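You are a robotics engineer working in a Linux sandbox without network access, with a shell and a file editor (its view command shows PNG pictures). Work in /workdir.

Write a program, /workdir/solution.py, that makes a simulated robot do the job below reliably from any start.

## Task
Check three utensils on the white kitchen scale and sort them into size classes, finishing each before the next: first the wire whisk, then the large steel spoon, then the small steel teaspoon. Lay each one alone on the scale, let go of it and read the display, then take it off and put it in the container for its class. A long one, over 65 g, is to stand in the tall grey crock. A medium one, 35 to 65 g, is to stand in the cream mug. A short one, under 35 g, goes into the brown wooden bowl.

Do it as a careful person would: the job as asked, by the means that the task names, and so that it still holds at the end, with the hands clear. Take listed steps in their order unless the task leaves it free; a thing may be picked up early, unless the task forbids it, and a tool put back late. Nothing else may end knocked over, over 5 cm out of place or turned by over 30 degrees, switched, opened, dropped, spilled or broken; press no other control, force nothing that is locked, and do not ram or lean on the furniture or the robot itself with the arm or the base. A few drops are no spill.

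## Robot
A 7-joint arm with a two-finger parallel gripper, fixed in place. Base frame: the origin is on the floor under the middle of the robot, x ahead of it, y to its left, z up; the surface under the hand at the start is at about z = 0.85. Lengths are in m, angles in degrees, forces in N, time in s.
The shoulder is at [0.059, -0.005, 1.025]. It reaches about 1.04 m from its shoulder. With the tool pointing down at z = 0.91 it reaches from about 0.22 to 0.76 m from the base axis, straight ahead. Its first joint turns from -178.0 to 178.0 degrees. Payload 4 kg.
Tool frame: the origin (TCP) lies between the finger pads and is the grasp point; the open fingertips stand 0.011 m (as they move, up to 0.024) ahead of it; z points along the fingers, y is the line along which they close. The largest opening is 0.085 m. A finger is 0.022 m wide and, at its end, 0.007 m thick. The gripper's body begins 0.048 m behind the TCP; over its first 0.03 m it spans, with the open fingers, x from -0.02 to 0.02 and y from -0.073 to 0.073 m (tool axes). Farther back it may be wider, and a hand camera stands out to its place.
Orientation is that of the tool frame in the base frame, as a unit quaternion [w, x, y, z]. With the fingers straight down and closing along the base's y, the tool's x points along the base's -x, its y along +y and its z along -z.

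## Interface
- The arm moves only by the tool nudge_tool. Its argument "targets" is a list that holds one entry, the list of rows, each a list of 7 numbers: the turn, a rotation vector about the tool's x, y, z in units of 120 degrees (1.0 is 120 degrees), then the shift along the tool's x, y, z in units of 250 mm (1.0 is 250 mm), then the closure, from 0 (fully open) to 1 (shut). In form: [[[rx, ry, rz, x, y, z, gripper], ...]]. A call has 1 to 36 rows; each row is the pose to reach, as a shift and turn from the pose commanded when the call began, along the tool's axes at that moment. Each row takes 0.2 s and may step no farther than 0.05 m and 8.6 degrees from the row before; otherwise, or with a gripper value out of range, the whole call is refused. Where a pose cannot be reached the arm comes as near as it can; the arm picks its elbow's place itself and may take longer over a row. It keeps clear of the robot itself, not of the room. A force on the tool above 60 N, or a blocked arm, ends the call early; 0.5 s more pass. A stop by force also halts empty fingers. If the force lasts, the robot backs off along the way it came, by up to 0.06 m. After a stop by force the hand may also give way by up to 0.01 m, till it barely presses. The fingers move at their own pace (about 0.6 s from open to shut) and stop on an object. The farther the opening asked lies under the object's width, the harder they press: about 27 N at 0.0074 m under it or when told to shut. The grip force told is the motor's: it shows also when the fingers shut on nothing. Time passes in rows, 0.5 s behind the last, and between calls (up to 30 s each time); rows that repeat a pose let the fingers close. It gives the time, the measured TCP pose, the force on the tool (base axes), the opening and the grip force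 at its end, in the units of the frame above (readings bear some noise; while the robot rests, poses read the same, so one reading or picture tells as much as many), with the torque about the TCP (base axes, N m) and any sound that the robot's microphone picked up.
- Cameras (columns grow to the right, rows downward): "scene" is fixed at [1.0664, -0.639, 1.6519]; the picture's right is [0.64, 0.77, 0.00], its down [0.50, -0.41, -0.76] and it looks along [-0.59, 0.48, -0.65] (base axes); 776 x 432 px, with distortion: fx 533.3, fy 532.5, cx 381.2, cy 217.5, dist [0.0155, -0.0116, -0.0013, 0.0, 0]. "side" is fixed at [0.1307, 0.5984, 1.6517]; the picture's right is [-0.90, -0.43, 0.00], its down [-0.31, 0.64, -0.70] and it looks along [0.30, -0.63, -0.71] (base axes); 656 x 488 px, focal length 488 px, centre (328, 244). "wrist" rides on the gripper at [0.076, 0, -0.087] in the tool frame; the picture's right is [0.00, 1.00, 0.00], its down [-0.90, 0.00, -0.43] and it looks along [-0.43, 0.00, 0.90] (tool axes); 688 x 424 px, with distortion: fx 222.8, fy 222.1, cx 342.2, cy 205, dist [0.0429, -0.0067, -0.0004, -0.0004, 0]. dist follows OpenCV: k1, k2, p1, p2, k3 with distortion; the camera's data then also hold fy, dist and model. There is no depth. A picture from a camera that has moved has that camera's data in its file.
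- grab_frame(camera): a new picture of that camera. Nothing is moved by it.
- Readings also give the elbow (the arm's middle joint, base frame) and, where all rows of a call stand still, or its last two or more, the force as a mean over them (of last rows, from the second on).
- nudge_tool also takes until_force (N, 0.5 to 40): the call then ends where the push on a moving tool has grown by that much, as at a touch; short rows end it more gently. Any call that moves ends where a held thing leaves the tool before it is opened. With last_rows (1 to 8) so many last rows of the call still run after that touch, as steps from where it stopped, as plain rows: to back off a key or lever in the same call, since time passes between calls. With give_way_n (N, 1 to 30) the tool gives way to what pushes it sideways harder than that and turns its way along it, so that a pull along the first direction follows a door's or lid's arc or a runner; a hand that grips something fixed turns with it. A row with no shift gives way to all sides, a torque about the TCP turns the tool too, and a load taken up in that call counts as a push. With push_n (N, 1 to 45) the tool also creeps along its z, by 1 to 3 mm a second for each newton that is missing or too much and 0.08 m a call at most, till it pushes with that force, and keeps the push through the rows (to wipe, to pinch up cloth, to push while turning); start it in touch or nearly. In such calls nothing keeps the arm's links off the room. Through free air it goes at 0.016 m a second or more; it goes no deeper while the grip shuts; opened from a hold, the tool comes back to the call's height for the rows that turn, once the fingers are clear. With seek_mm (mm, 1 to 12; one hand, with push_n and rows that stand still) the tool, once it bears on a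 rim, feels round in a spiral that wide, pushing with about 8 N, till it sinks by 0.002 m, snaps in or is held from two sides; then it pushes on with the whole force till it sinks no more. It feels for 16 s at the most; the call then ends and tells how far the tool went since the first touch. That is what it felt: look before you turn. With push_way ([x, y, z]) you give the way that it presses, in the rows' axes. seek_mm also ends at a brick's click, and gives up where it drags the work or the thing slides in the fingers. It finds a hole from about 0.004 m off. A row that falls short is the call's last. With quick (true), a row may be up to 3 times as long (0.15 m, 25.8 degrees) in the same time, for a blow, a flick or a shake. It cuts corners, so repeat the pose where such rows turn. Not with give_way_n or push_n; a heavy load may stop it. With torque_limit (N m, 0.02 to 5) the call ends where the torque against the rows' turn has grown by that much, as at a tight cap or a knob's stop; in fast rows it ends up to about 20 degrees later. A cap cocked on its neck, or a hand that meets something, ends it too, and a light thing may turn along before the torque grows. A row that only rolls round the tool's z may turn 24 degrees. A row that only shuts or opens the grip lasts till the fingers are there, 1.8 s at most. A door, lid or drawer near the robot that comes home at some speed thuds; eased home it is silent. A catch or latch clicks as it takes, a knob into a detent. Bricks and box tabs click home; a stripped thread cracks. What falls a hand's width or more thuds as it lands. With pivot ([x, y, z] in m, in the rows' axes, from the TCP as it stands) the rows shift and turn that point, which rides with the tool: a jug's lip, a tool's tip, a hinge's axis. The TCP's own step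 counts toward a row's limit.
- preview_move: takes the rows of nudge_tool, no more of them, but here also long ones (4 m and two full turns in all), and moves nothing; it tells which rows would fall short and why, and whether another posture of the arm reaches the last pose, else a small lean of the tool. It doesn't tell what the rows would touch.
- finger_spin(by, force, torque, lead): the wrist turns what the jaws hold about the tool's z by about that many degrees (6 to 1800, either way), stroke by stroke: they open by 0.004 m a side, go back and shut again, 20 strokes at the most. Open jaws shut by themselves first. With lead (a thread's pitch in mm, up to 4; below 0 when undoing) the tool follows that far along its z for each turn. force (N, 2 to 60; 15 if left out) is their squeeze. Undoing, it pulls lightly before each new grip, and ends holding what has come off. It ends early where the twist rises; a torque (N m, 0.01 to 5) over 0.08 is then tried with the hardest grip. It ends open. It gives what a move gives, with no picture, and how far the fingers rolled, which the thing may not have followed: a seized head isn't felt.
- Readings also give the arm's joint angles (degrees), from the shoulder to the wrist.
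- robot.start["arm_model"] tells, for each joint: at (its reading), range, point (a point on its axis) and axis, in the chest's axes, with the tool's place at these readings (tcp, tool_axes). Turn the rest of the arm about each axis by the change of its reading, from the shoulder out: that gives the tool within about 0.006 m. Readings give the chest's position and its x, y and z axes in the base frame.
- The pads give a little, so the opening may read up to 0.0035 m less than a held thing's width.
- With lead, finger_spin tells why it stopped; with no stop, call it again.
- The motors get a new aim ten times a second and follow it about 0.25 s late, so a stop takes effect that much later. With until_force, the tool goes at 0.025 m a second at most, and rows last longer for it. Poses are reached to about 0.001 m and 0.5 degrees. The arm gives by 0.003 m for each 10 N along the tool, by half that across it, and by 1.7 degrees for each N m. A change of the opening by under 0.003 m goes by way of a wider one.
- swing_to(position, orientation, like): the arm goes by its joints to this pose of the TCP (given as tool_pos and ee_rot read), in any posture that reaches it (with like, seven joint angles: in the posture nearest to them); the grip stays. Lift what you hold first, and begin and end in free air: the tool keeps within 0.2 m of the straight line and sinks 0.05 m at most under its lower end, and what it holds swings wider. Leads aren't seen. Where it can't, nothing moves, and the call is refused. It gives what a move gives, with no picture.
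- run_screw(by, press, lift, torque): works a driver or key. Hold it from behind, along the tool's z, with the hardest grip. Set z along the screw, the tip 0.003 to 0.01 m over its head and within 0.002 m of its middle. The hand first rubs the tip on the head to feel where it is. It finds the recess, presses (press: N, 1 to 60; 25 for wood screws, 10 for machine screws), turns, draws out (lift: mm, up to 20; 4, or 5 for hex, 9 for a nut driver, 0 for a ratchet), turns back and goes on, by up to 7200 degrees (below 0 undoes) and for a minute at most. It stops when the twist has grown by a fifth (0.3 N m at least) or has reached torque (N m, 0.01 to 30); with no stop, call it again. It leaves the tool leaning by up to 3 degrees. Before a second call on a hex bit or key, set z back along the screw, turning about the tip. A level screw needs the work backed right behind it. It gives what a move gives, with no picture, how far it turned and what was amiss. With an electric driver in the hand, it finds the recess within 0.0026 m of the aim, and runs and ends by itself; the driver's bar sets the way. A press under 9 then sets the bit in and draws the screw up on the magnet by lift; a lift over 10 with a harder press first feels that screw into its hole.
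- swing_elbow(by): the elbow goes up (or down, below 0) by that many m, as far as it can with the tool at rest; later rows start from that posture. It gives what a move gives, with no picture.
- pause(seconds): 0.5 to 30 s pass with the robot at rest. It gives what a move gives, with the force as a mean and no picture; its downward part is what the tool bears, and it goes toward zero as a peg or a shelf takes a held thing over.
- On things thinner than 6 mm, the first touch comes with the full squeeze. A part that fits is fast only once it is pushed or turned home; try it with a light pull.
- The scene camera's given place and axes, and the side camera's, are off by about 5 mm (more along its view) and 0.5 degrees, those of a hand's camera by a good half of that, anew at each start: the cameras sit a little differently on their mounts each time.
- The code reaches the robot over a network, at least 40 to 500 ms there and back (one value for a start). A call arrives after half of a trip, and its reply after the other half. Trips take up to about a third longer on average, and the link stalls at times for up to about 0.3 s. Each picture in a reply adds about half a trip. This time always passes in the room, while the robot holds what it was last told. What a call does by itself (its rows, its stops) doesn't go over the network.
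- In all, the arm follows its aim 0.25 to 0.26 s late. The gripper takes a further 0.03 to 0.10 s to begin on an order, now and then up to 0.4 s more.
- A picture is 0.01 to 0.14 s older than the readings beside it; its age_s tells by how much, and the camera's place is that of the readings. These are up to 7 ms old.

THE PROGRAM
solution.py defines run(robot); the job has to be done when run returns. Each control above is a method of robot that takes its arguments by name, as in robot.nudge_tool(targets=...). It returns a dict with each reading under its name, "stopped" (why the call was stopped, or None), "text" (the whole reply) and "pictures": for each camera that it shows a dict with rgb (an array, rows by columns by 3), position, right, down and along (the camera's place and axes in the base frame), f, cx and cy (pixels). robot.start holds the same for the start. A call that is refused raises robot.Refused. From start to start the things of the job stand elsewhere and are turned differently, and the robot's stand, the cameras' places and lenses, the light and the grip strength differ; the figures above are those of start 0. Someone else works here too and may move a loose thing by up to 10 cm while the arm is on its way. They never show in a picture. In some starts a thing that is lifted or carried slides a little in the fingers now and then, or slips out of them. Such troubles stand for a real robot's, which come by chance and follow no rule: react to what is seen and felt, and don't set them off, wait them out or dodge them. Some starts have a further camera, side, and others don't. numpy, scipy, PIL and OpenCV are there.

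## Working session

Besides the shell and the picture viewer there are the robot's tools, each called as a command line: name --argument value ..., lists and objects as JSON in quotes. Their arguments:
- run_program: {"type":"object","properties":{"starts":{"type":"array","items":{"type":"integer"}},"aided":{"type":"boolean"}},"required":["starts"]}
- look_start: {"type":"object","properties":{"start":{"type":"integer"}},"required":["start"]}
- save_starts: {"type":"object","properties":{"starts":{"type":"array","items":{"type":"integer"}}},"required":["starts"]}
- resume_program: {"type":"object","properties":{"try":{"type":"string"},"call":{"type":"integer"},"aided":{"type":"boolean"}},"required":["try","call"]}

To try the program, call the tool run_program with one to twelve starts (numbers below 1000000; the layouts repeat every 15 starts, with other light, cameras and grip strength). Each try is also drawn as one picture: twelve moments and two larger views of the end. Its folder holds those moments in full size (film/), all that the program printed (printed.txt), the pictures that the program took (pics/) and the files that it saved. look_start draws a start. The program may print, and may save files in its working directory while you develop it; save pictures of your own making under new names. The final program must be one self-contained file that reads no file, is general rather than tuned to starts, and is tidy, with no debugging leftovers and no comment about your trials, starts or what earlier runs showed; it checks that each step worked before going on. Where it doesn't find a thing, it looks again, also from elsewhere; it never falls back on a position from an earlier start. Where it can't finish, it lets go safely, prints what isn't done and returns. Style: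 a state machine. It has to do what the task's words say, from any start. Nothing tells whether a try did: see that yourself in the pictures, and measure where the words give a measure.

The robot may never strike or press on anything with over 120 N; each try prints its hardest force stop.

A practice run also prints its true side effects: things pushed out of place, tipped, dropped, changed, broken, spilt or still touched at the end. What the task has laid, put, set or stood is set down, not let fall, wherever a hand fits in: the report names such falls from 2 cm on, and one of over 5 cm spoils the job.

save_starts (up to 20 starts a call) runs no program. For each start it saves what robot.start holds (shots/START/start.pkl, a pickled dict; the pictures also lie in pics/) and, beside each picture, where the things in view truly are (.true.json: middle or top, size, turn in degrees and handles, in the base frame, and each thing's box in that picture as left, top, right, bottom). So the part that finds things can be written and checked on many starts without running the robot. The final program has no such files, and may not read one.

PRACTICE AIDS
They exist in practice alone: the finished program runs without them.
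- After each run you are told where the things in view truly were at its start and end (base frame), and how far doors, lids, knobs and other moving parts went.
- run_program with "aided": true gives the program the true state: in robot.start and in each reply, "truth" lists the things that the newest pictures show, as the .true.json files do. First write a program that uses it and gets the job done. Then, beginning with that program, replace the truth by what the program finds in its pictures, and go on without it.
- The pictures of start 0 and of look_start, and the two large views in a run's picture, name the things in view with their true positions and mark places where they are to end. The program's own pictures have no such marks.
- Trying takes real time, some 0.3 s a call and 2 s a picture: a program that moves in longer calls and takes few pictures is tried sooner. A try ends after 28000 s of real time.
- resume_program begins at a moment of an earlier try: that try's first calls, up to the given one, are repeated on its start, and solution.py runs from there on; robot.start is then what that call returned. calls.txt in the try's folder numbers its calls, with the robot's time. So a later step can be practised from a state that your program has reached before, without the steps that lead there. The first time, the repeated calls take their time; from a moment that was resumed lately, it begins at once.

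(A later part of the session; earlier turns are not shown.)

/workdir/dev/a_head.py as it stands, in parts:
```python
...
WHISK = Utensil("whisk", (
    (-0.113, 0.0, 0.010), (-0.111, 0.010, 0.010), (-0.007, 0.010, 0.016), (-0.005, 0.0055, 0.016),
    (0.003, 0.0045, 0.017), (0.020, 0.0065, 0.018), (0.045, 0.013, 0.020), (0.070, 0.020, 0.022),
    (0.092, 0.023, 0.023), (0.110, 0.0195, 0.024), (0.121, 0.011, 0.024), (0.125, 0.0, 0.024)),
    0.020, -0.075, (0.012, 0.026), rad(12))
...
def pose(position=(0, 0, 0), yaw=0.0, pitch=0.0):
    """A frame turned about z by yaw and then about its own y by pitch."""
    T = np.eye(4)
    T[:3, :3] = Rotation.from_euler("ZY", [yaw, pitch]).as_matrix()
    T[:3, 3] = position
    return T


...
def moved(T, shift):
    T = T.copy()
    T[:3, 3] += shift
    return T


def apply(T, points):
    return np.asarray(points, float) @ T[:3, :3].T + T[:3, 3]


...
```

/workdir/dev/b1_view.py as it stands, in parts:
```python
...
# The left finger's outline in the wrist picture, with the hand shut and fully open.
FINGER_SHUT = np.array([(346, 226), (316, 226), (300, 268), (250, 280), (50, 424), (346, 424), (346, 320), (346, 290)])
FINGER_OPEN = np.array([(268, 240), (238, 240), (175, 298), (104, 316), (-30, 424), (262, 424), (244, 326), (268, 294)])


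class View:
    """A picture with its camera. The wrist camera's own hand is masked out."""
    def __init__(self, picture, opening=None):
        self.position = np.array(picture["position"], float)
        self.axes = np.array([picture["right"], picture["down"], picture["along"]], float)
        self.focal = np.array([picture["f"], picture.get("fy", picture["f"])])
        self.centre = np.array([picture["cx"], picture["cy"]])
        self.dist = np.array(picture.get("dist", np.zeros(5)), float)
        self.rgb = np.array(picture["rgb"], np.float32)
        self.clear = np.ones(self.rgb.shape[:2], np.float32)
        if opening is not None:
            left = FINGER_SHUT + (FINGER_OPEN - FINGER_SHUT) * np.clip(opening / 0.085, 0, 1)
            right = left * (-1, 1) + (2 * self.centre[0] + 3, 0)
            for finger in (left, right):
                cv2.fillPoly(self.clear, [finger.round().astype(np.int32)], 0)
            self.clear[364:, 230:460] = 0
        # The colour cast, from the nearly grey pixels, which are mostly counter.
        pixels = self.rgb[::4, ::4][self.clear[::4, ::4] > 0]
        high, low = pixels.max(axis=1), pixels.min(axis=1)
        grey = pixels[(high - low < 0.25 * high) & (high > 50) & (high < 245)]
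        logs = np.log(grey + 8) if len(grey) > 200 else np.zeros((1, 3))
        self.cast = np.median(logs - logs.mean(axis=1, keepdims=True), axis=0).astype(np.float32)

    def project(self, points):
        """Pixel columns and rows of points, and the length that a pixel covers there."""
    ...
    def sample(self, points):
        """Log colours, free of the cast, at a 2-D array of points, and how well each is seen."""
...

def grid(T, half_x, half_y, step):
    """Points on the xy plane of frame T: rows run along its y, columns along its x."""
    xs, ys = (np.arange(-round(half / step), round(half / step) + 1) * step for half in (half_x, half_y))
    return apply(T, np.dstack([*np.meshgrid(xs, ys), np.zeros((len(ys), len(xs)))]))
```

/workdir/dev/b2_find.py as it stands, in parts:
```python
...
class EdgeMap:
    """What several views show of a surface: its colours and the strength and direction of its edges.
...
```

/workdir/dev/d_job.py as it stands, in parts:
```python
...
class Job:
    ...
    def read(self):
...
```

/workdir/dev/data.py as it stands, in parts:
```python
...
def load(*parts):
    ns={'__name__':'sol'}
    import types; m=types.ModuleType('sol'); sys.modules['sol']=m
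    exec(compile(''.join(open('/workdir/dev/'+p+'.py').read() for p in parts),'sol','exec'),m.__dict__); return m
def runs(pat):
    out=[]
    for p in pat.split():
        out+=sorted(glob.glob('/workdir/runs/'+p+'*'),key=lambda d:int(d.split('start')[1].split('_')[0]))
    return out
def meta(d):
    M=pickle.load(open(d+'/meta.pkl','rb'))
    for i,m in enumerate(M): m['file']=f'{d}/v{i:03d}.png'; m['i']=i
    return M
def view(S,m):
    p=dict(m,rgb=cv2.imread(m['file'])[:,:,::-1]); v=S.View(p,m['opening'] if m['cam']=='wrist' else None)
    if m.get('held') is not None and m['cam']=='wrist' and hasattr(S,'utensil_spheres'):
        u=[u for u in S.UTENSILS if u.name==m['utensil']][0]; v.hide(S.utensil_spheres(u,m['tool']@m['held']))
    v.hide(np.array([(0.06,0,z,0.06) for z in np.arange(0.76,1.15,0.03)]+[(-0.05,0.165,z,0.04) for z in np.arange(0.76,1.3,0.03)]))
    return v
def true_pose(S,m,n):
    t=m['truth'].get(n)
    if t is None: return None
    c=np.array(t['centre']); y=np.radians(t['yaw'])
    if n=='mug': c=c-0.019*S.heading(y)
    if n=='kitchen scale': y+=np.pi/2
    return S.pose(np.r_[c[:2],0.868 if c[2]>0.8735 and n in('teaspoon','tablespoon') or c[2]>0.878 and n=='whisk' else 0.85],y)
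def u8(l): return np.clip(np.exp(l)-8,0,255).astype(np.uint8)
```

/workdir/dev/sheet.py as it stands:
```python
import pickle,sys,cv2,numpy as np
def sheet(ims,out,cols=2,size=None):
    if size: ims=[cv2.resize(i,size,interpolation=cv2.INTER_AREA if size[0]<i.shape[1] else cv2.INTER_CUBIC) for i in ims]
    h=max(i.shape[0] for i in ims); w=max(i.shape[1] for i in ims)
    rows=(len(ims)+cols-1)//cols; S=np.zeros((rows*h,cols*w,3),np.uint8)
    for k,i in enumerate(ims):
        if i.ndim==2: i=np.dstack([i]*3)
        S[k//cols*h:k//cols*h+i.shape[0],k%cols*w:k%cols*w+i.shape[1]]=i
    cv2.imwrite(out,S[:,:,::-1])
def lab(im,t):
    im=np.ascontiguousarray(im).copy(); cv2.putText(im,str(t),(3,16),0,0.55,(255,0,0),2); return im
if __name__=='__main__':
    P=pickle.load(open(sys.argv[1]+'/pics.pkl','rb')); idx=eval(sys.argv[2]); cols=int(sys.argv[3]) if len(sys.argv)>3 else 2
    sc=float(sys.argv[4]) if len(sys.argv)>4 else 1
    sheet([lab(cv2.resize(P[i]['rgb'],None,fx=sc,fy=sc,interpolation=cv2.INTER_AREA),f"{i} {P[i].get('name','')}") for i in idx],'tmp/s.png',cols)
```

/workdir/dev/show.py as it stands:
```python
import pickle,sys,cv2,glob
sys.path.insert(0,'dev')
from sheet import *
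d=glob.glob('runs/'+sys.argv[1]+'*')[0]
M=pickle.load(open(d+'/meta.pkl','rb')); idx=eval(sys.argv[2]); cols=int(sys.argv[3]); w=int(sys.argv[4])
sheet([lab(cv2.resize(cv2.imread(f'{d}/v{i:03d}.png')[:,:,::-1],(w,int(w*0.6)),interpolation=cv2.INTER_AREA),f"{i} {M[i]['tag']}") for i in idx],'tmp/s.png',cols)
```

```bash
cd /workdir; python3 - <<'E'
s=open('dev/b1_view.py').read()
s=s.replace('''FINGER_SHUT = np.array([(346, 226), (316, 226), (300, 268), (250, 280), (50, 424), (346, 424), (346, 320), (346, 290)])
FINGER_OPEN = np.array([(268, 240), (238, 240), (175, 298), (104, 316), (-30, 424), (262, 424), (244, 326), (268, 294)])
''','''FINGER_SHUT = np.array([(352, 218), (308, 218), (292, 260), (240, 268), (20, 424), (352, 424), (352, 320), (352, 280)])
FINGER_OPEN = np.array([(272, 228), (232, 228), (168, 286), (94, 302), (-50, 424), (276, 424), (256, 326), (276, 280)])
# The edges of an open finger's pad that stand against the background, in the tool frame.
PAD_EDGES = np.array([(0.0095, 0.048, 0.010), (0.0095, 0.042, 0.010), (-0.0095, 0.042, 0.010), (-0.0095, 0.042, -0.024)])
''').replace("self.clear[364:, 230:460] = 0","self.clear[346:, 230:460] = 0")
s=s.replace('''def grid(T''','''def mount_error(views, tool):
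    """How far the wrist camera sits from its given place (tool axes), by where it sees the open fingers.

    The views have different backgrounds; the tool's pose is that of the first.
    """
    grey = np.sqrt(np.median([view.rgb.mean(axis=2) for view in views], axis=0))
    slope_v, slope_u = np.gradient(ndimage.gaussian_filter(grey, 0.7))
    pad = np.array([np.linspace(a, b, 14)[1:-1] for a, b in zip(PAD_EDGES, PAD_EDGES[1:])])
    pads = np.array([pad, pad * (1, -1, 1)])

    def misfit(shift):
        u, v, _ = views[0].project(apply(tool, pads - shift))
        du, dv = np.gradient(u, axis=2), np.gradient(v, axis=2)
        across = (ndimage.map_coordinates(slope_u, [v, u], order=1) * dv
                  - ndimage.map_coordinates(slope_v, [v, u], order=1) * du) / np.hypot(du, dv)
        return (across[0] - across[1]).mean()

    start = min(np.mgrid[-6:7, -6:7, -7:8].reshape(3, -1).T * 0.0015, key=misfit)
    found = optimize.minimize(misfit, start, method="Nelder-Mead",
                              options={"initial_simplex": start + 0.0007 * np.eye(4, 3, -1), "xatol": 1e-4})
    return found.x if found.fun < -1.2 else np.zeros(3)


def grid(T''')
open('dev/b1_view.py','w').write(s)
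s=open('dev/data.py').read()
s=s.replace('''def view(S,m):
    p=dict(m,rgb=cv2.imread(m['file'])[:,:,::-1]); v=S.View(p,m['opening'] if m['cam']=='wrist' else None)
''','''MOUNT={}
def view(S,m,cal=True):
    p=dict(m,rgb=cv2.imread(m['file'])[:,:,::-1]); v=S.View(p,m['opening'] if m['cam']=='wrist' else None)
    if cal and m['cam']=='wrist':
        d=m['file'].rsplit('/',1)[0]
        if d not in MOUNT:
            M=[x for x in meta(d) if x['cam']=='wrist'][:6]; MOUNT[d]=S.mount_error([view(S,x,False) for x in M],M[0]['tool'])
        v.position=v.position+m['tool'][:3,:3]@MOUNT[d]
''')
open('dev/data.py','w').write(s)
E
cat > tmp/w1.py <<'E'
import sys,time; sys.path.insert(0,'dev')
from data import *
S=load('a_head','b1_view','b2_find')
ims=[]
for d in runs('006 007'):
    M=[m for m in meta(d) if m['tag']=='survey'][:7]; V=[view(S,m) for m in M if m['cam']=='wrist']; tr={}
    for m in M: tr.update(m['truth'])
    T=true_pose(S,dict(truth=tr),'whisk'); x,half,h=np.array(S.WHISK.outline).T
    c=S.EdgeMap(V,T,0.15,0.05,0.001,(x,h)); a=u8(c.colours)
    c2=S.EdgeMap(V,S.moved(T,S.UP*0.02),0.15,0.05,0.0025)
    e=c2.edges; hsv=np.dstack([(np.angle(e)%(2*np.pi))/2/np.pi*180,np.full(e.shape,255),np.abs(e)*255]).astype(np.uint8)
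    b=cv2.resize(cv2.cvtColor(hsv,cv2.COLOR_HSV2RGB),a.shape[1::-1],interpolation=cv2.INTER_NEAREST)
    ims.append(lab(cv2.resize(np.vstack([a,b]),None,fx=1.5,fy=1.5),d.split('start')[1]))
sheet(ims,'tmp/s.png',4)
E
python3 tmp/w1.py; python3 tmp/ev1.py u "006 007" | cut -c1-210
```

```text
0	whisk MISS  |  0.42 [0.38 0.37 0.54 0.43 0.4  0.11 0.03 0.03 1.  ] table
	spoon 0.71 [0.71 0.74 0.88 0.56 0.17 0.01 0.01 1.  ] e2  |  0.49 [ 0.27  0.71  0.53  0.58  0.24 -0.   -0.01  1.  ] -
	spoon 0.74 [0.74 0.88 0.8  0.58 0.15 0.02 0.02 3.  ] e2  |  0.61 [0.69 0.48 0.58 0.7  0.17 0.01 0.03 2.  ] table
1	whisk 0.52 [0.4  0.71 0.45 0.67 0.46 0.18 0.04 0.05 4.  ] e7  |  0.34 [0.34 0.5  0.23 0.29 0.43 0.29 0.25 0.44 1.  ] -
	spoon 0.74 [0.63 0.84 0.75 0.78 0.19 0.04 0.05 2.  ] e3  |  0.46 [0.18 0.75 0.84 0.5  0.27 0.15 0.16 2.  ] woode
	spoon 0.81 [0.78 0.84 0.87 0.74 0.18 0.04 0.03 1.  ] e2  |  0.51 [0.6  0.42 0.41 0.66 0.19 0.04 0.06 1.  ] table
2	whisk MISS  |  0.53 [0.59 0.63 0.55 0.71 0.28 0.14 0.02 0.04 1.  ] table
	spoon 0.64 [0.78 0.63 0.48 0.69 0.26 0.03 0.06 1.  ] e4  |  0.57 [0.41 0.59 0.64 0.65 0.29 0.17 0.28 1.  ] table
	spoon 0.76 [0.78 0.82 0.9  0.59 0.19 0.03 0.05 2.  ] e3  |  0.60 [0.48 0.6  0.58 0.77 0.27 0.01 0.03 2.  ] table
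3	whisk 0.48 [ 0.49  0.72  0.74  0.65  0.14  0.2   0.01 -0.    2.  ] e1  |  0.36 [0.42 0.16 0.36 0.74 0.35 0.18 0.05 0.08 2.  ] table
	spoon 0.72 [0.73 0.65 0.77 0.73 0.21 0.04 0.06 2.  ] e2  |  0.38 [0.45 0.2  0.36 0.7  0.06 0.03 0.03 3.  ] teasp
	spoon 0.80 [0.77 0.88 0.75 0.82 0.18 0.04 0.05 3.  ] e4  |  0.51 [0.69 0.57 0.64 0.27 0.32 0.03 0.03 2.  ] table
4	whisk MISS  |  0.46 [0.24 0.59 0.83 0.47 0.39 0.25 0.07 0.05 1.  ] teasp
	spoon 0.68 [0.47 0.72 0.77 0.79 0.16 0.01 0.04 1.  ] e7  |  0.51 [0.4  0.72 0.57 0.42 0.34 0.01 0.01 1.  ] teasp
	spoon 0.65 [0.5  0.78 0.59 0.77 0.49 0.01 0.01 1.  ] e5  |  0.45 [0.57 0.44 0.36 0.49 0.12 0.02 0.04 3.  ] table
5	whisk 0.47 [0.5  0.64 0.36 0.57 0.37 0.26 0.   0.01 2.  ] e4  |  0.40 [ 0.4   0.54  0.49  0.35  0.27  0.13 -0.02 -0.04  1.  ] -
	spoon 0.71 [0.66 0.64 0.85 0.71 0.21 0.02 0.03 3.  ] e2  |  0.38 [ 0.43  0.27  0.74  0.29  0.09  0.01 -0.01  2.  ] teasp
	spoon 0.81 [0.82 0.82 0.88 0.71 0.17 0.02 0.   3.  ] e2  |  0.56 [0.56 0.57 0.45 0.72 0.18 0.02 0.03 2.  ] table
6	whisk 0.38 [0.59 0.63 0.2  0.61 0.2  0.26 0.02 0.01 2.  ] e1  |  0.40 [ 0.4   0.6   0.47  0.38  0.25  0.1   0.01 -0.01  1.  ] -
	spoon 0.73 [0.57 0.75 0.88 0.74 0.17 0.03 0.04 3.  ] e2  |  0.37 [ 0.22  0.25  0.76  0.47  0.08 -0.01 -0.05  2.  ] teasp
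	spoon 0.64 [ 0.4   0.69  0.86  0.72  0.17 -0.01 -0.05  3.  ] e3  |  0.56 [0.4  0.59 0.68 0.61 0.2  0.02 0.01 3.  ] teasp
7	whisk 0.43 [0.39 0.37 0.43 0.57 0.44 0.23 0.01 0.01 2.  ] e3  |  0.41 [ 0.37  0.48  0.43  0.38  0.42  0.26 -0.    0.03  2.  ] kitch
	spoon 0.74 [0.68 0.9  0.82 0.59 0.25 0.03 0.04 2.  ] e1  |  0.39 [ 0.06  0.57  0.88  0.75  0.23 -0.01 -0.03  2.  ] -
	spoon 0.80 [0.87 0.91 0.69 0.75 0.19 0.02 0.01 3.  ] e0  |  0.55 [0.7  0.53 0.51 0.52 0.25 0.02 0.05 2.  ] table
8	whisk MISS  |  0.55 [0.45 0.69 0.61 0.84 0.33 0.11 0.   0.01 1.  ] table
	spoon 0.69 [0.74 0.66 0.59 0.8  0.22 0.03 0.05 1.  ] e3  |  0.37 [ 0.29  0.55  0.33  0.37  0.22 -0.05 -0.01  1.  ] kitch
	spoon 0.72 [0.8  0.8  0.59 0.73 0.2  0.02 0.04 2.  ] e3  |  0.58 [0.49 0.56 0.56 0.73 0.26 0.   0.   2.  ] table
9	whisk 0.45 [0.39 0.57 0.51 0.53 0.33 0.17 0.   0.02 2.  ] e5  |  0.19 [0.21 0.08 0.78 0.22 0.07 0.09 0.16 0.28 1.  ] -
	spoon 0.69 [0.55 0.84 0.76 0.65 0.16 0.02 0.04 2.  ] e3  |  0.34 [ 0.24  0.53  0.23  0.44  0.18 -0.03  0.01  2.  ] kitch
	spoon 0.71 [0.74 0.48 0.85 0.81 0.16 0.01 0.01 2.  ] e1  |  0.48 [0.28 0.64 0.65 0.46 0.15 0.16 0.17 1.  ] -
10	whisk 0.51 [0.6  0.48 0.59 0.56 0.37 0.19 0.05 0.04 1.  ] e3  |  0.29 [0.29 0.47 0.26 0.34 0.25 0.14 0.01 0.04 2.  ] table
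	spoon 0.66 [0.64 0.74 0.69 0.6  0.22 0.02 0.03 2.  ] e3  |  0.40 [0.38 0.55 0.18 0.66 0.09 0.03 0.03 3.  ] teasp
	spoon 0.71 [0.67 0.65 0.77 0.78 0.14 0.02 0.04 3.  ] e2  |  0.40 [0.75 0.57 0.42 0.15 0.16 0.08 0.06 1.  ] -
```

View /workdir/tmp/s.png

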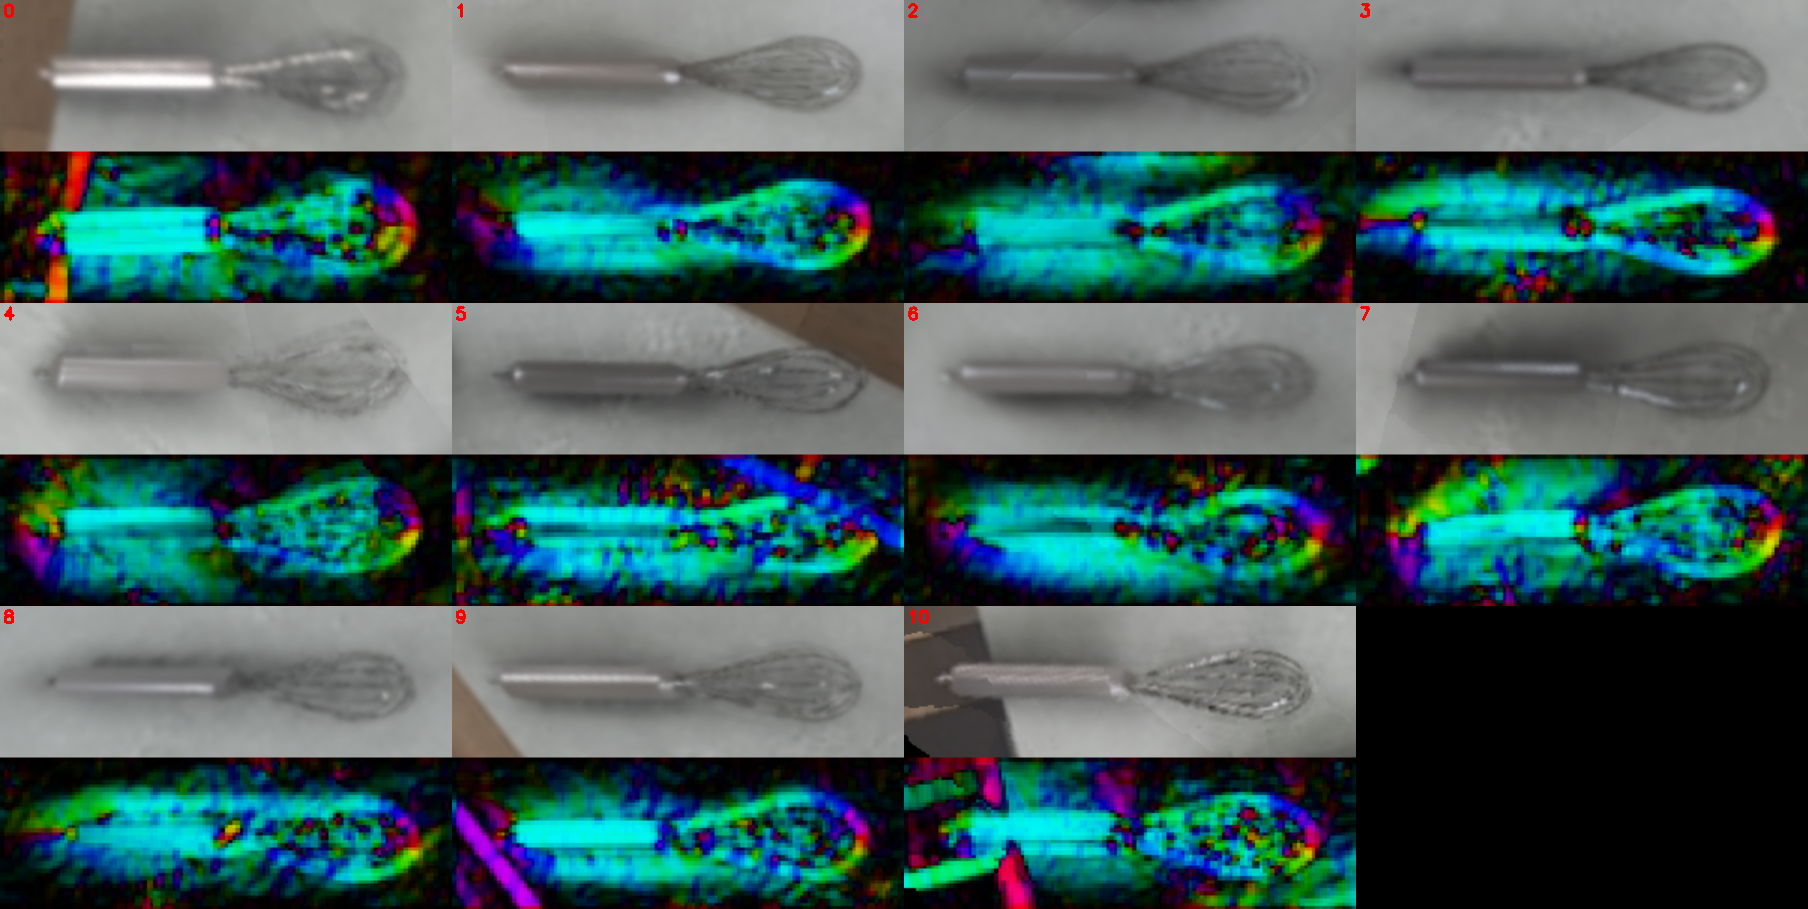

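```bash
cd /workdir; cat > tmp/w2.py <<'E'
import sys,time; sys.path.insert(0,'dev')
from data import *
from scipy import ndimage
S=load('a_head','b1_view','b2_find')
def edges(views,T,step,soft,chroma,slope0,sm=0.7):
    pts=S.grid(T,0.15,0.05,step); E=0;tot=0
    for v in views:
        c,w=v.sample(pts); w=cv2.erode(w,np.ones((3,3)))
        g=c.mean(axis=2,keepdims=True); c=g+chroma*cv2.GaussianBlur(c-g,(0,0),0.8)
        s=(cv2.Sobel(c,-1,1,0)+1j*cv2.Sobel(c,-1,0,1))/8
        if soft: s=s-ndimage.gaussian_filter(s,(soft,soft,0))
        t=ndimage.gaussian_filter((s**2).mean(axis=2),sm); e=ndimage.gaussian_filter((abs(s)**2).mean(axis=2),sm)
        E=E+w*t/(e+slope0**2); tot=tot+w
    return E/(tot+0.02)
ims=[]
for d in runs('006 007')[0:11:2]:
    M=[m for m in meta(d) if m['tag']=='survey'][:7]; V=[view(S,m) for m in M if m['cam']=='wrist']; tr={}
    for m in M: tr.update(m['truth'])
    T=S.moved(true_pose(S,dict(truth=tr),'whisk'),S.UP*0.02)
    for a in ((0.002,0,1,0.025),(0.002,2,1,0.02),(0.002,2,4,0.02),(0.002,3,4,0.025),(0.002,1.5,6,0.015)):
        e=edges(V,T,*a); hsv=np.dstack([(np.angle(e)%(2*np.pi))/2/np.pi*180,np.full(e.shape,255),np.abs(e)*255]).astype(np.uint8)
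        ims.append(cv2.resize(cv2.cvtColor(hsv,cv2.COLOR_HSV2RGB),(360,120),interpolation=cv2.INTER_NEAREST))
sheet(ims,'tmp/s.png',5)
E
python3 tmp/w2.py
```

```text
(no output)
```

View /workdir/tmp/s.png

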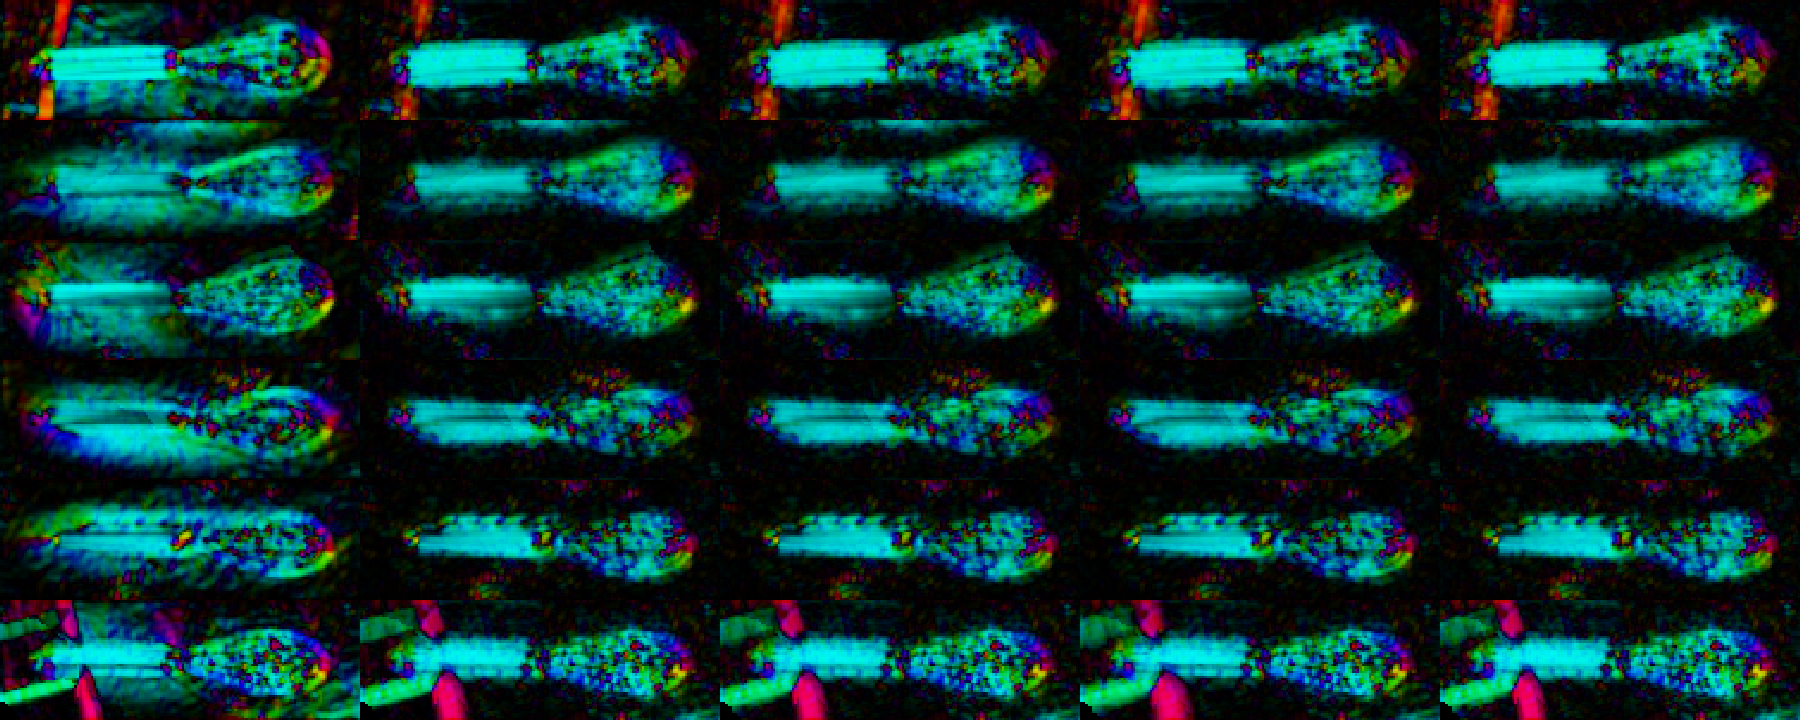

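```bash
cd /workdir; cat > tmp/o1.py <<'E'
import sys,time; sys.path.insert(0,'dev')
from data import *
S=load('a_head','b1_view','b2_find')
ims=[]
for d in runs(sys.argv[1]):
    M=[m for m in meta(d) if m['tag']=='survey'][:7]; V=[view(S,m) for m in M if m['cam']=='wrist']
    c=S.EdgeMap(V,S.pose((0.45,0.05,0.85),-np.pi/2),0.9,0.6,0.004); a=u8(c.colours)[::-1].copy()
    cv2.circle(a,(int((0.9+0.05)/0.004),int((0.6+0.45-0.06)/0.004)),int(0.7/0.004),(255,255,0),1)
    ims.append(lab(a,d.split('start')[1]))
sheet(ims,'tmp/s.png',4)
E
python3 tmp/o1.py "006 007"; ls runs/007_start3; python3 - <<'E'
import sys; sys.path.insert(0,'/workdir/dev')
from data import *
m=meta('/workdir/runs/006_start0')[3]; print(m['truth']['kitchen scale pan'],m['truth']['kitchen scale'])
E
```

```text
calls.txt
film
film.png
log.txt
meta.pkl
pics
printed.txt
solution.py
v000.png
v001.png
v002.png
v003.png
v004.png
v005.png
v006.png
v007.png
v008.png
v009.png
v010.png
v011.png
v012.png
v013.png
v014.png
v015.png
v016.png
v017.png
v018.png
v019.png
v020.png
v021.png
v022.png
v023.png
v024.png
v025.png
v026.png
v027.png
v028.png
v029.png
v030.png
v031.png
v032.png
v033.png
v034.png
v035.png
v036.png
v037.png
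v038.png
v039.png
v040.png
v041.png
v042.png
v043.png
v044.png
v045.png
v046.png
v047.png
v048.png
v049.png
v050.png
v051.png
v052.png
v053.png
{'name': 'kitchen scale pan', 'top': [0.468, -0.148, 0.868], 'size': [0.146, 0.14], 'yaw': -90.0} {'name': 'kitchen scale', 'centre': [0.45, -0.148, 0.859], 'size': [0.17, 0.22, 0.018], 'yaw': -90.0, 'tilt': 0, 'foot_top_z': [0.85, 0.868]}
```

View /workdir/tmp/s.png

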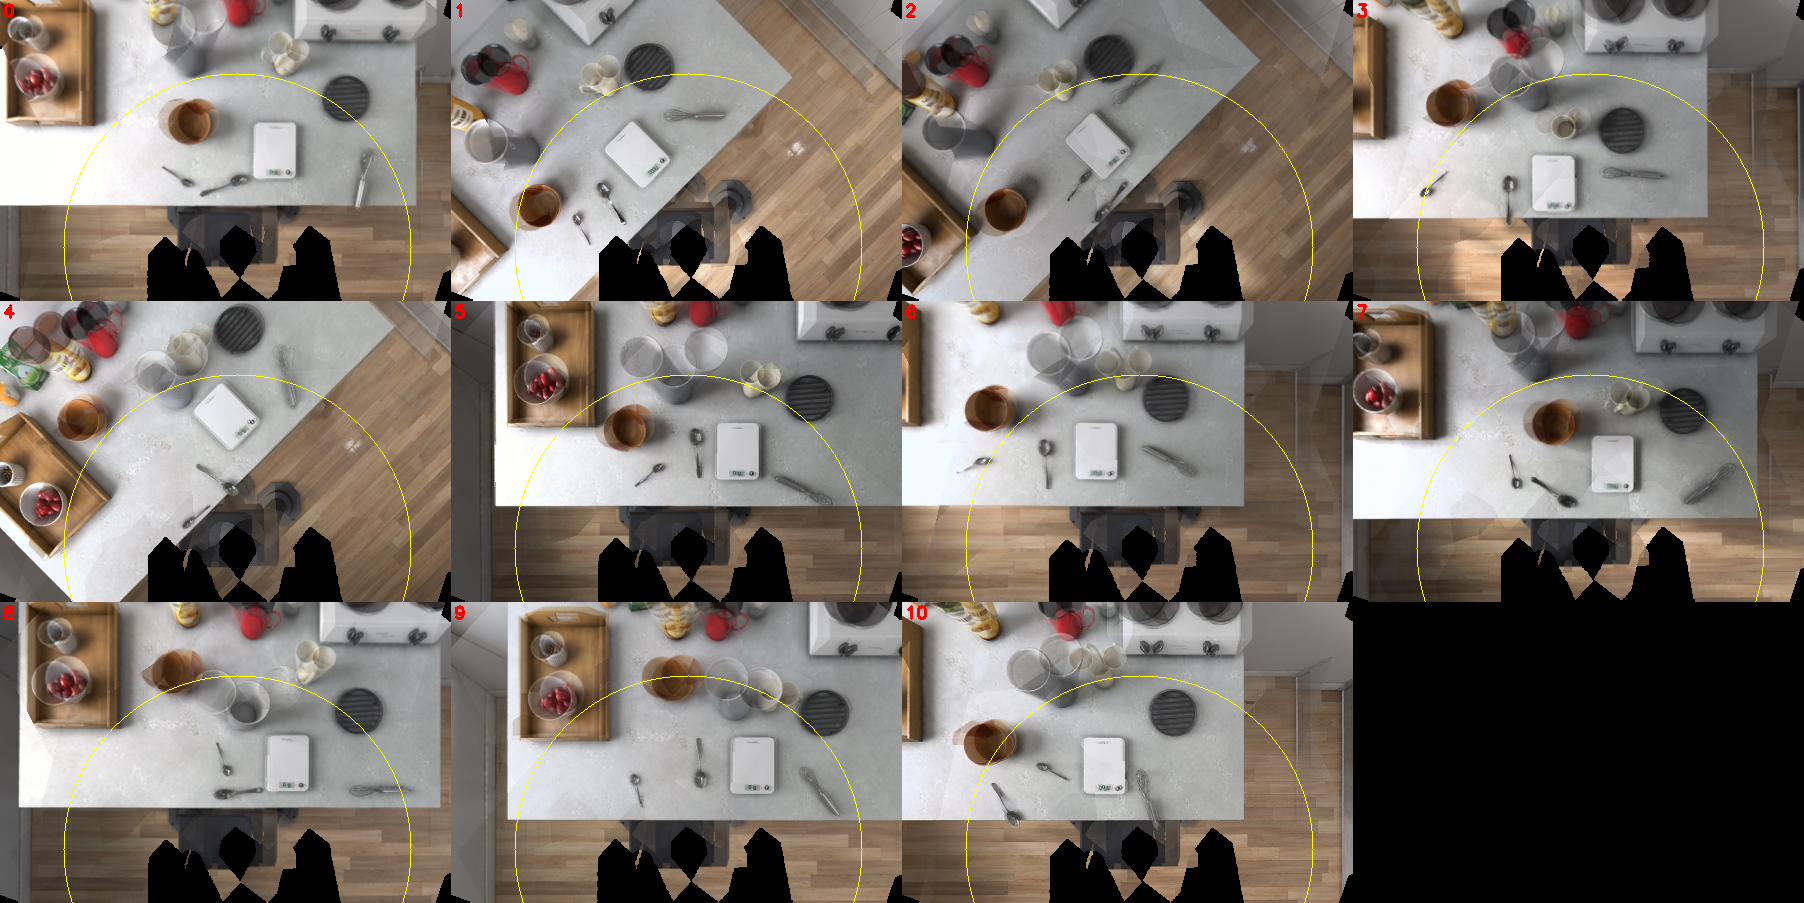

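```bash
cd /workdir; python3 dev/show.py 006 "[21,22,25,27,42,43,46,48,63,64,67,69]" 4 470
```

```text
(no output)
```

View /workdir/tmp/s.png

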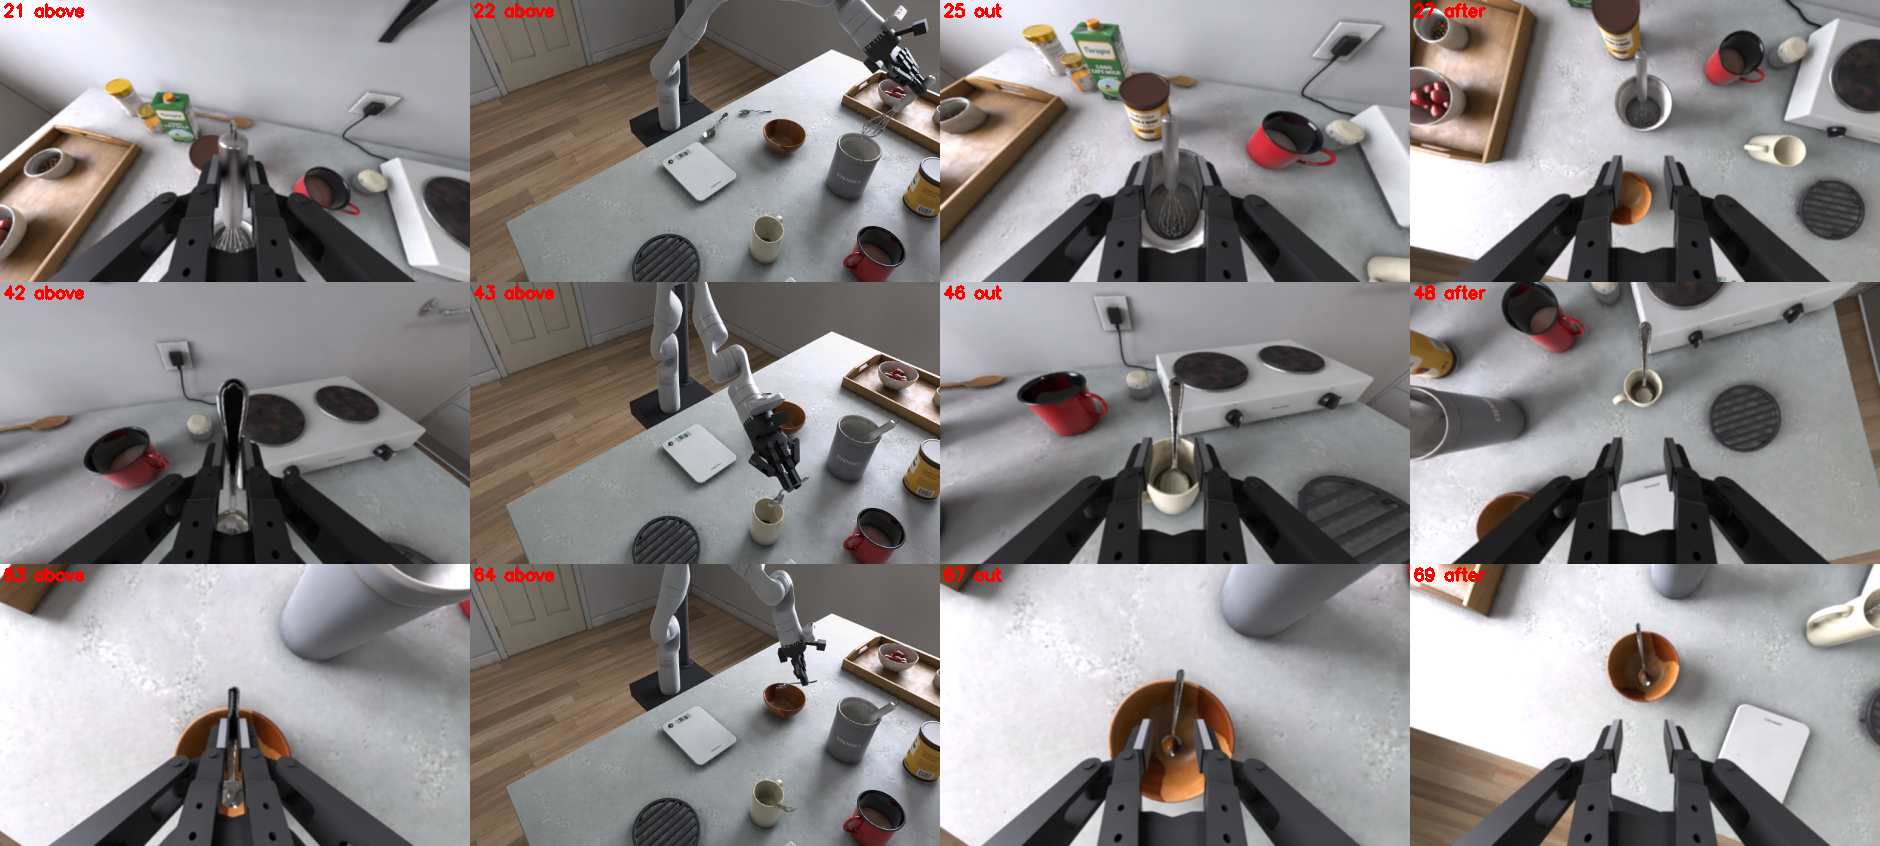

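```bash
cd /workdir; grep -h -A3 "^in \|depth" runs/006_start0/log.txt | cut -c1-220 | tail -14; grep -h "after" runs/00[67]*/log.txt | cut -c1-200 | sed 's/in hand.*|//' ; grep -B6 -A12 "LOST" runs/007_start5/log.txt | cut -c1-200 | head -40
```

```text
    24 in scene in hand [-18.  -0.  16.] ang 4.0 1.0 | [0.825, 0.194, 0.976] -167.0 70 [0.851, 1.101]
out 108.8 [0.7913, 0.1857, 1.0909] [-0.2, -0.3, -0.4] 0.0354 0.0 [15 30  1 86 -6  6  6] 
--
depth [-0.001   0.0006 -0.0029]
in 189.2 [0.8135, -0.1937, 0.9901] [0.3, 0.0, -0.6] 0.0143 26.4 [-24  43 -14  96 -10 -28  17] stopped in row 33: the force on the tool changed by as much as was ask
    44 in wrist in hand [-9. -0. 15.] ang -1.0 -0.0 | [0.813, -0.193, 0.948] 165.0 68 [0.852, 1.043]
    45 in scene in hand [-9. -0. 15.] ang -1.0 -0.0 | [0.813, -0.193, 0.948] 165.0 68 [0.852, 1.043]
out 192.2 [0.7509, -0.1777, 1.0159] [-0.2, 0.1, -0.4] 0.035 0.1 [-25  35 -15 108  -9 -31  15] 
--
depth [ 0.0001 -0.001   0.0067]
in 258.9 [0.59, 0.2036, 0.9225] [0.3, -0.2, 1.0] 0.0084 26.7 [  9  28 -11 101  -6  26  21] stopped in row 22: the force on the tool changed by as much as was ask
    65 in wrist in hand [-10.  -1.  17.] ang -2.0 -1.0 | [0.573, 0.193, 0.895] -146.0 25 [0.858, 0.931]
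   MOVED 65 in wooden bowl [0.549 0.177 0.882] [0.552 0.179 0.885]
    66 in scene in hand [-10.  -1.  17.] ang -2.0 -1.0 | [0.573, 0.193, 0.895] -146.0 25 [0.858, 0.932]
    27 after wrist  [0.815, 0.194, 0.97] -163.0 64 [0.847, 1.093]
    48 after wrist  [0.816, -0.197, 0.934] 165.0 53 [0.849, 1.019]
    69 after wrist  [0.573, 0.191, 0.893] -152.0 31 [0.851, 0.936]
    27 after wrist  [0.452, 0.664, 0.97] -127.0 64 [0.846, 1.093]
    48 after wrist  [0.729, 0.334, 0.934] -154.0 53 [0.848, 1.019]
    69 after wrist  [0.255, 0.587, 0.892] -90.0 31 [0.85, 0.935]
    27 after wrist  [0.677, 0.238, 0.97] -157.0 64 [0.846, 1.093]
    48 after wrist  [0.56, 0.081, 0.934] 145.0 53 [0.849, 1.019]
    34 after wrist  [0.719, 0.054, 0.976] -177.0 71 [0.851, 1.102]
    55 after wrist  [0.729, -0.263, 0.934] 158.0 53 [0.849, 1.019]
    76 after wrist  [0.553, 0.242, 0.893] -159.0 31 [0.851, 0.935]
    27 after wrist  [0.741, 0.264, 0.969] -164.0 64 [0.846, 1.093]
    48 after wrist  [0.757, 0.064, 0.934] -173.0 53 [0.849, 1.019]
    27 after wrist  [0.798, 0.232, 0.97] -160.0 64 [0.846, 1.093]
    48 after wrist  [0.659, -0.156, 0.934] 167.0 53 [0.849, 1.019]
    76 after wrist  [0.569, 0.137, 0.892] -174.0 29 [0.851, 0.933]
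    27 after wrist  [0.62, -0.017, 0.976] 177.0 70 [0.851, 1.101]
    48 after wrist  [0.798, -0.273, 0.934] -173.0 53 [0.849, 1.019]
    69 after wrist  [0.765, 0.24, 0.894] -166.0 31 [0.851, 0.936]
    27 after wrist  [0.651, -0.187, 0.97] 165.0 64 [0.846, 1.093]
    48 after wrist  [0.678, -0.304, 0.934] -161.0 53 [0.848, 1.02]
    69 after wrist  [0.74, 0.065, 0.894] -171.0 31 [0.851, 0.936]
shut 49.6 [0.3318, -0.3784, 0.8742] [0.1, -0.5, 0.8] 0.0205 33.1 [-40  33  22  98 -15  52 -48] 
    9 shut wrist in hand [16.  1. 10.] ang -172.0 -179.0 | [0.299, -0.447, 0.873] -117.0 0 [0.85, 0.896]
lifted 51.9 [0.3315, -0.3787, 0.9353] [0.4, 0.5, 0.2] 0.01 2.3 [-38  28  24  93 -12  62 -50] 
    10 lifted wrist in hand [ 8. -2. 71.] ang -172.0 179.0 | [0.302, -0.441, 0.873] -118.0 0 [0.85, 0.896]
    11 lifted scene in hand [ 8. -2. 71.] ang -172.0 179.0 | [0.302, -0.441, 0.873] -118.0 0 [0.85, 0.896]
== lost whisk
LOST 51.9 [0.3315, -0.3787, 0.9353] [0.4, 0.5, 0.2] 0.01 2.3 [-38  28  24  93 -12  62 -50] 
== pick whisk
touch 65.7 [0.3379, -0.3759, 0.8727] [0.3, 0.4, 0.5] 0.0384 0.2 [-38  33  23  98 -16  52 -50] stopped in row 10: the force on the tool changed by as much as was ask
shut 67.8 [0.3374, -0.3755, 0.8743] [0.3, -0.6, 0.9] 0.0203 32.9 [-38  33  23  98 -16  52 -50] 
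    16 shut wrist in hand [14. -0. 10.] ang -172.0 -179.0 | [0.303, -0.442, 0.873] -119.0 0 [0.85, 0.896]
lifted 70.3 [0.3373, -0.376, 0.9345] [0.1, 0.8, 0.4] 0.0203 33.3 [-37  28  25  93 -13  62 -52] 
    17 lifted wrist in hand [14. -1. 11.] ang -171.0 -180.0 | [0.303, -0.442, 0.933] -119.0 1 [0.91, 0.956]
    18 lifted scene in hand [14. -1. 11.] ang -171.0 -180.0 | [0.303, -0.442, 0.933] -119.0 1 [0.91, 0.956]
== lay whisk
    19 over scale wrist in hand [15.  0. 11.] ang -171.0 -179.0 | [0.466, -0.193, 0.952] 135.0 1 [0.928, 0.975]
over scale 85.1 [0.5193, -0.2445, 0.9529] [0.5, 0.0, 0.2] 0.0203 32.8 [-46  37 -31  78  19  71 149] 
laid 89.6 [0.5201, -0.2459, 0.8921] [-0.4, 0.8, -0.1] 0.0203 32.1 [-46  41 -31  83  22  62 146] stopped in row 9: the force on the tool changed by as much as was aske
== read whisk
```

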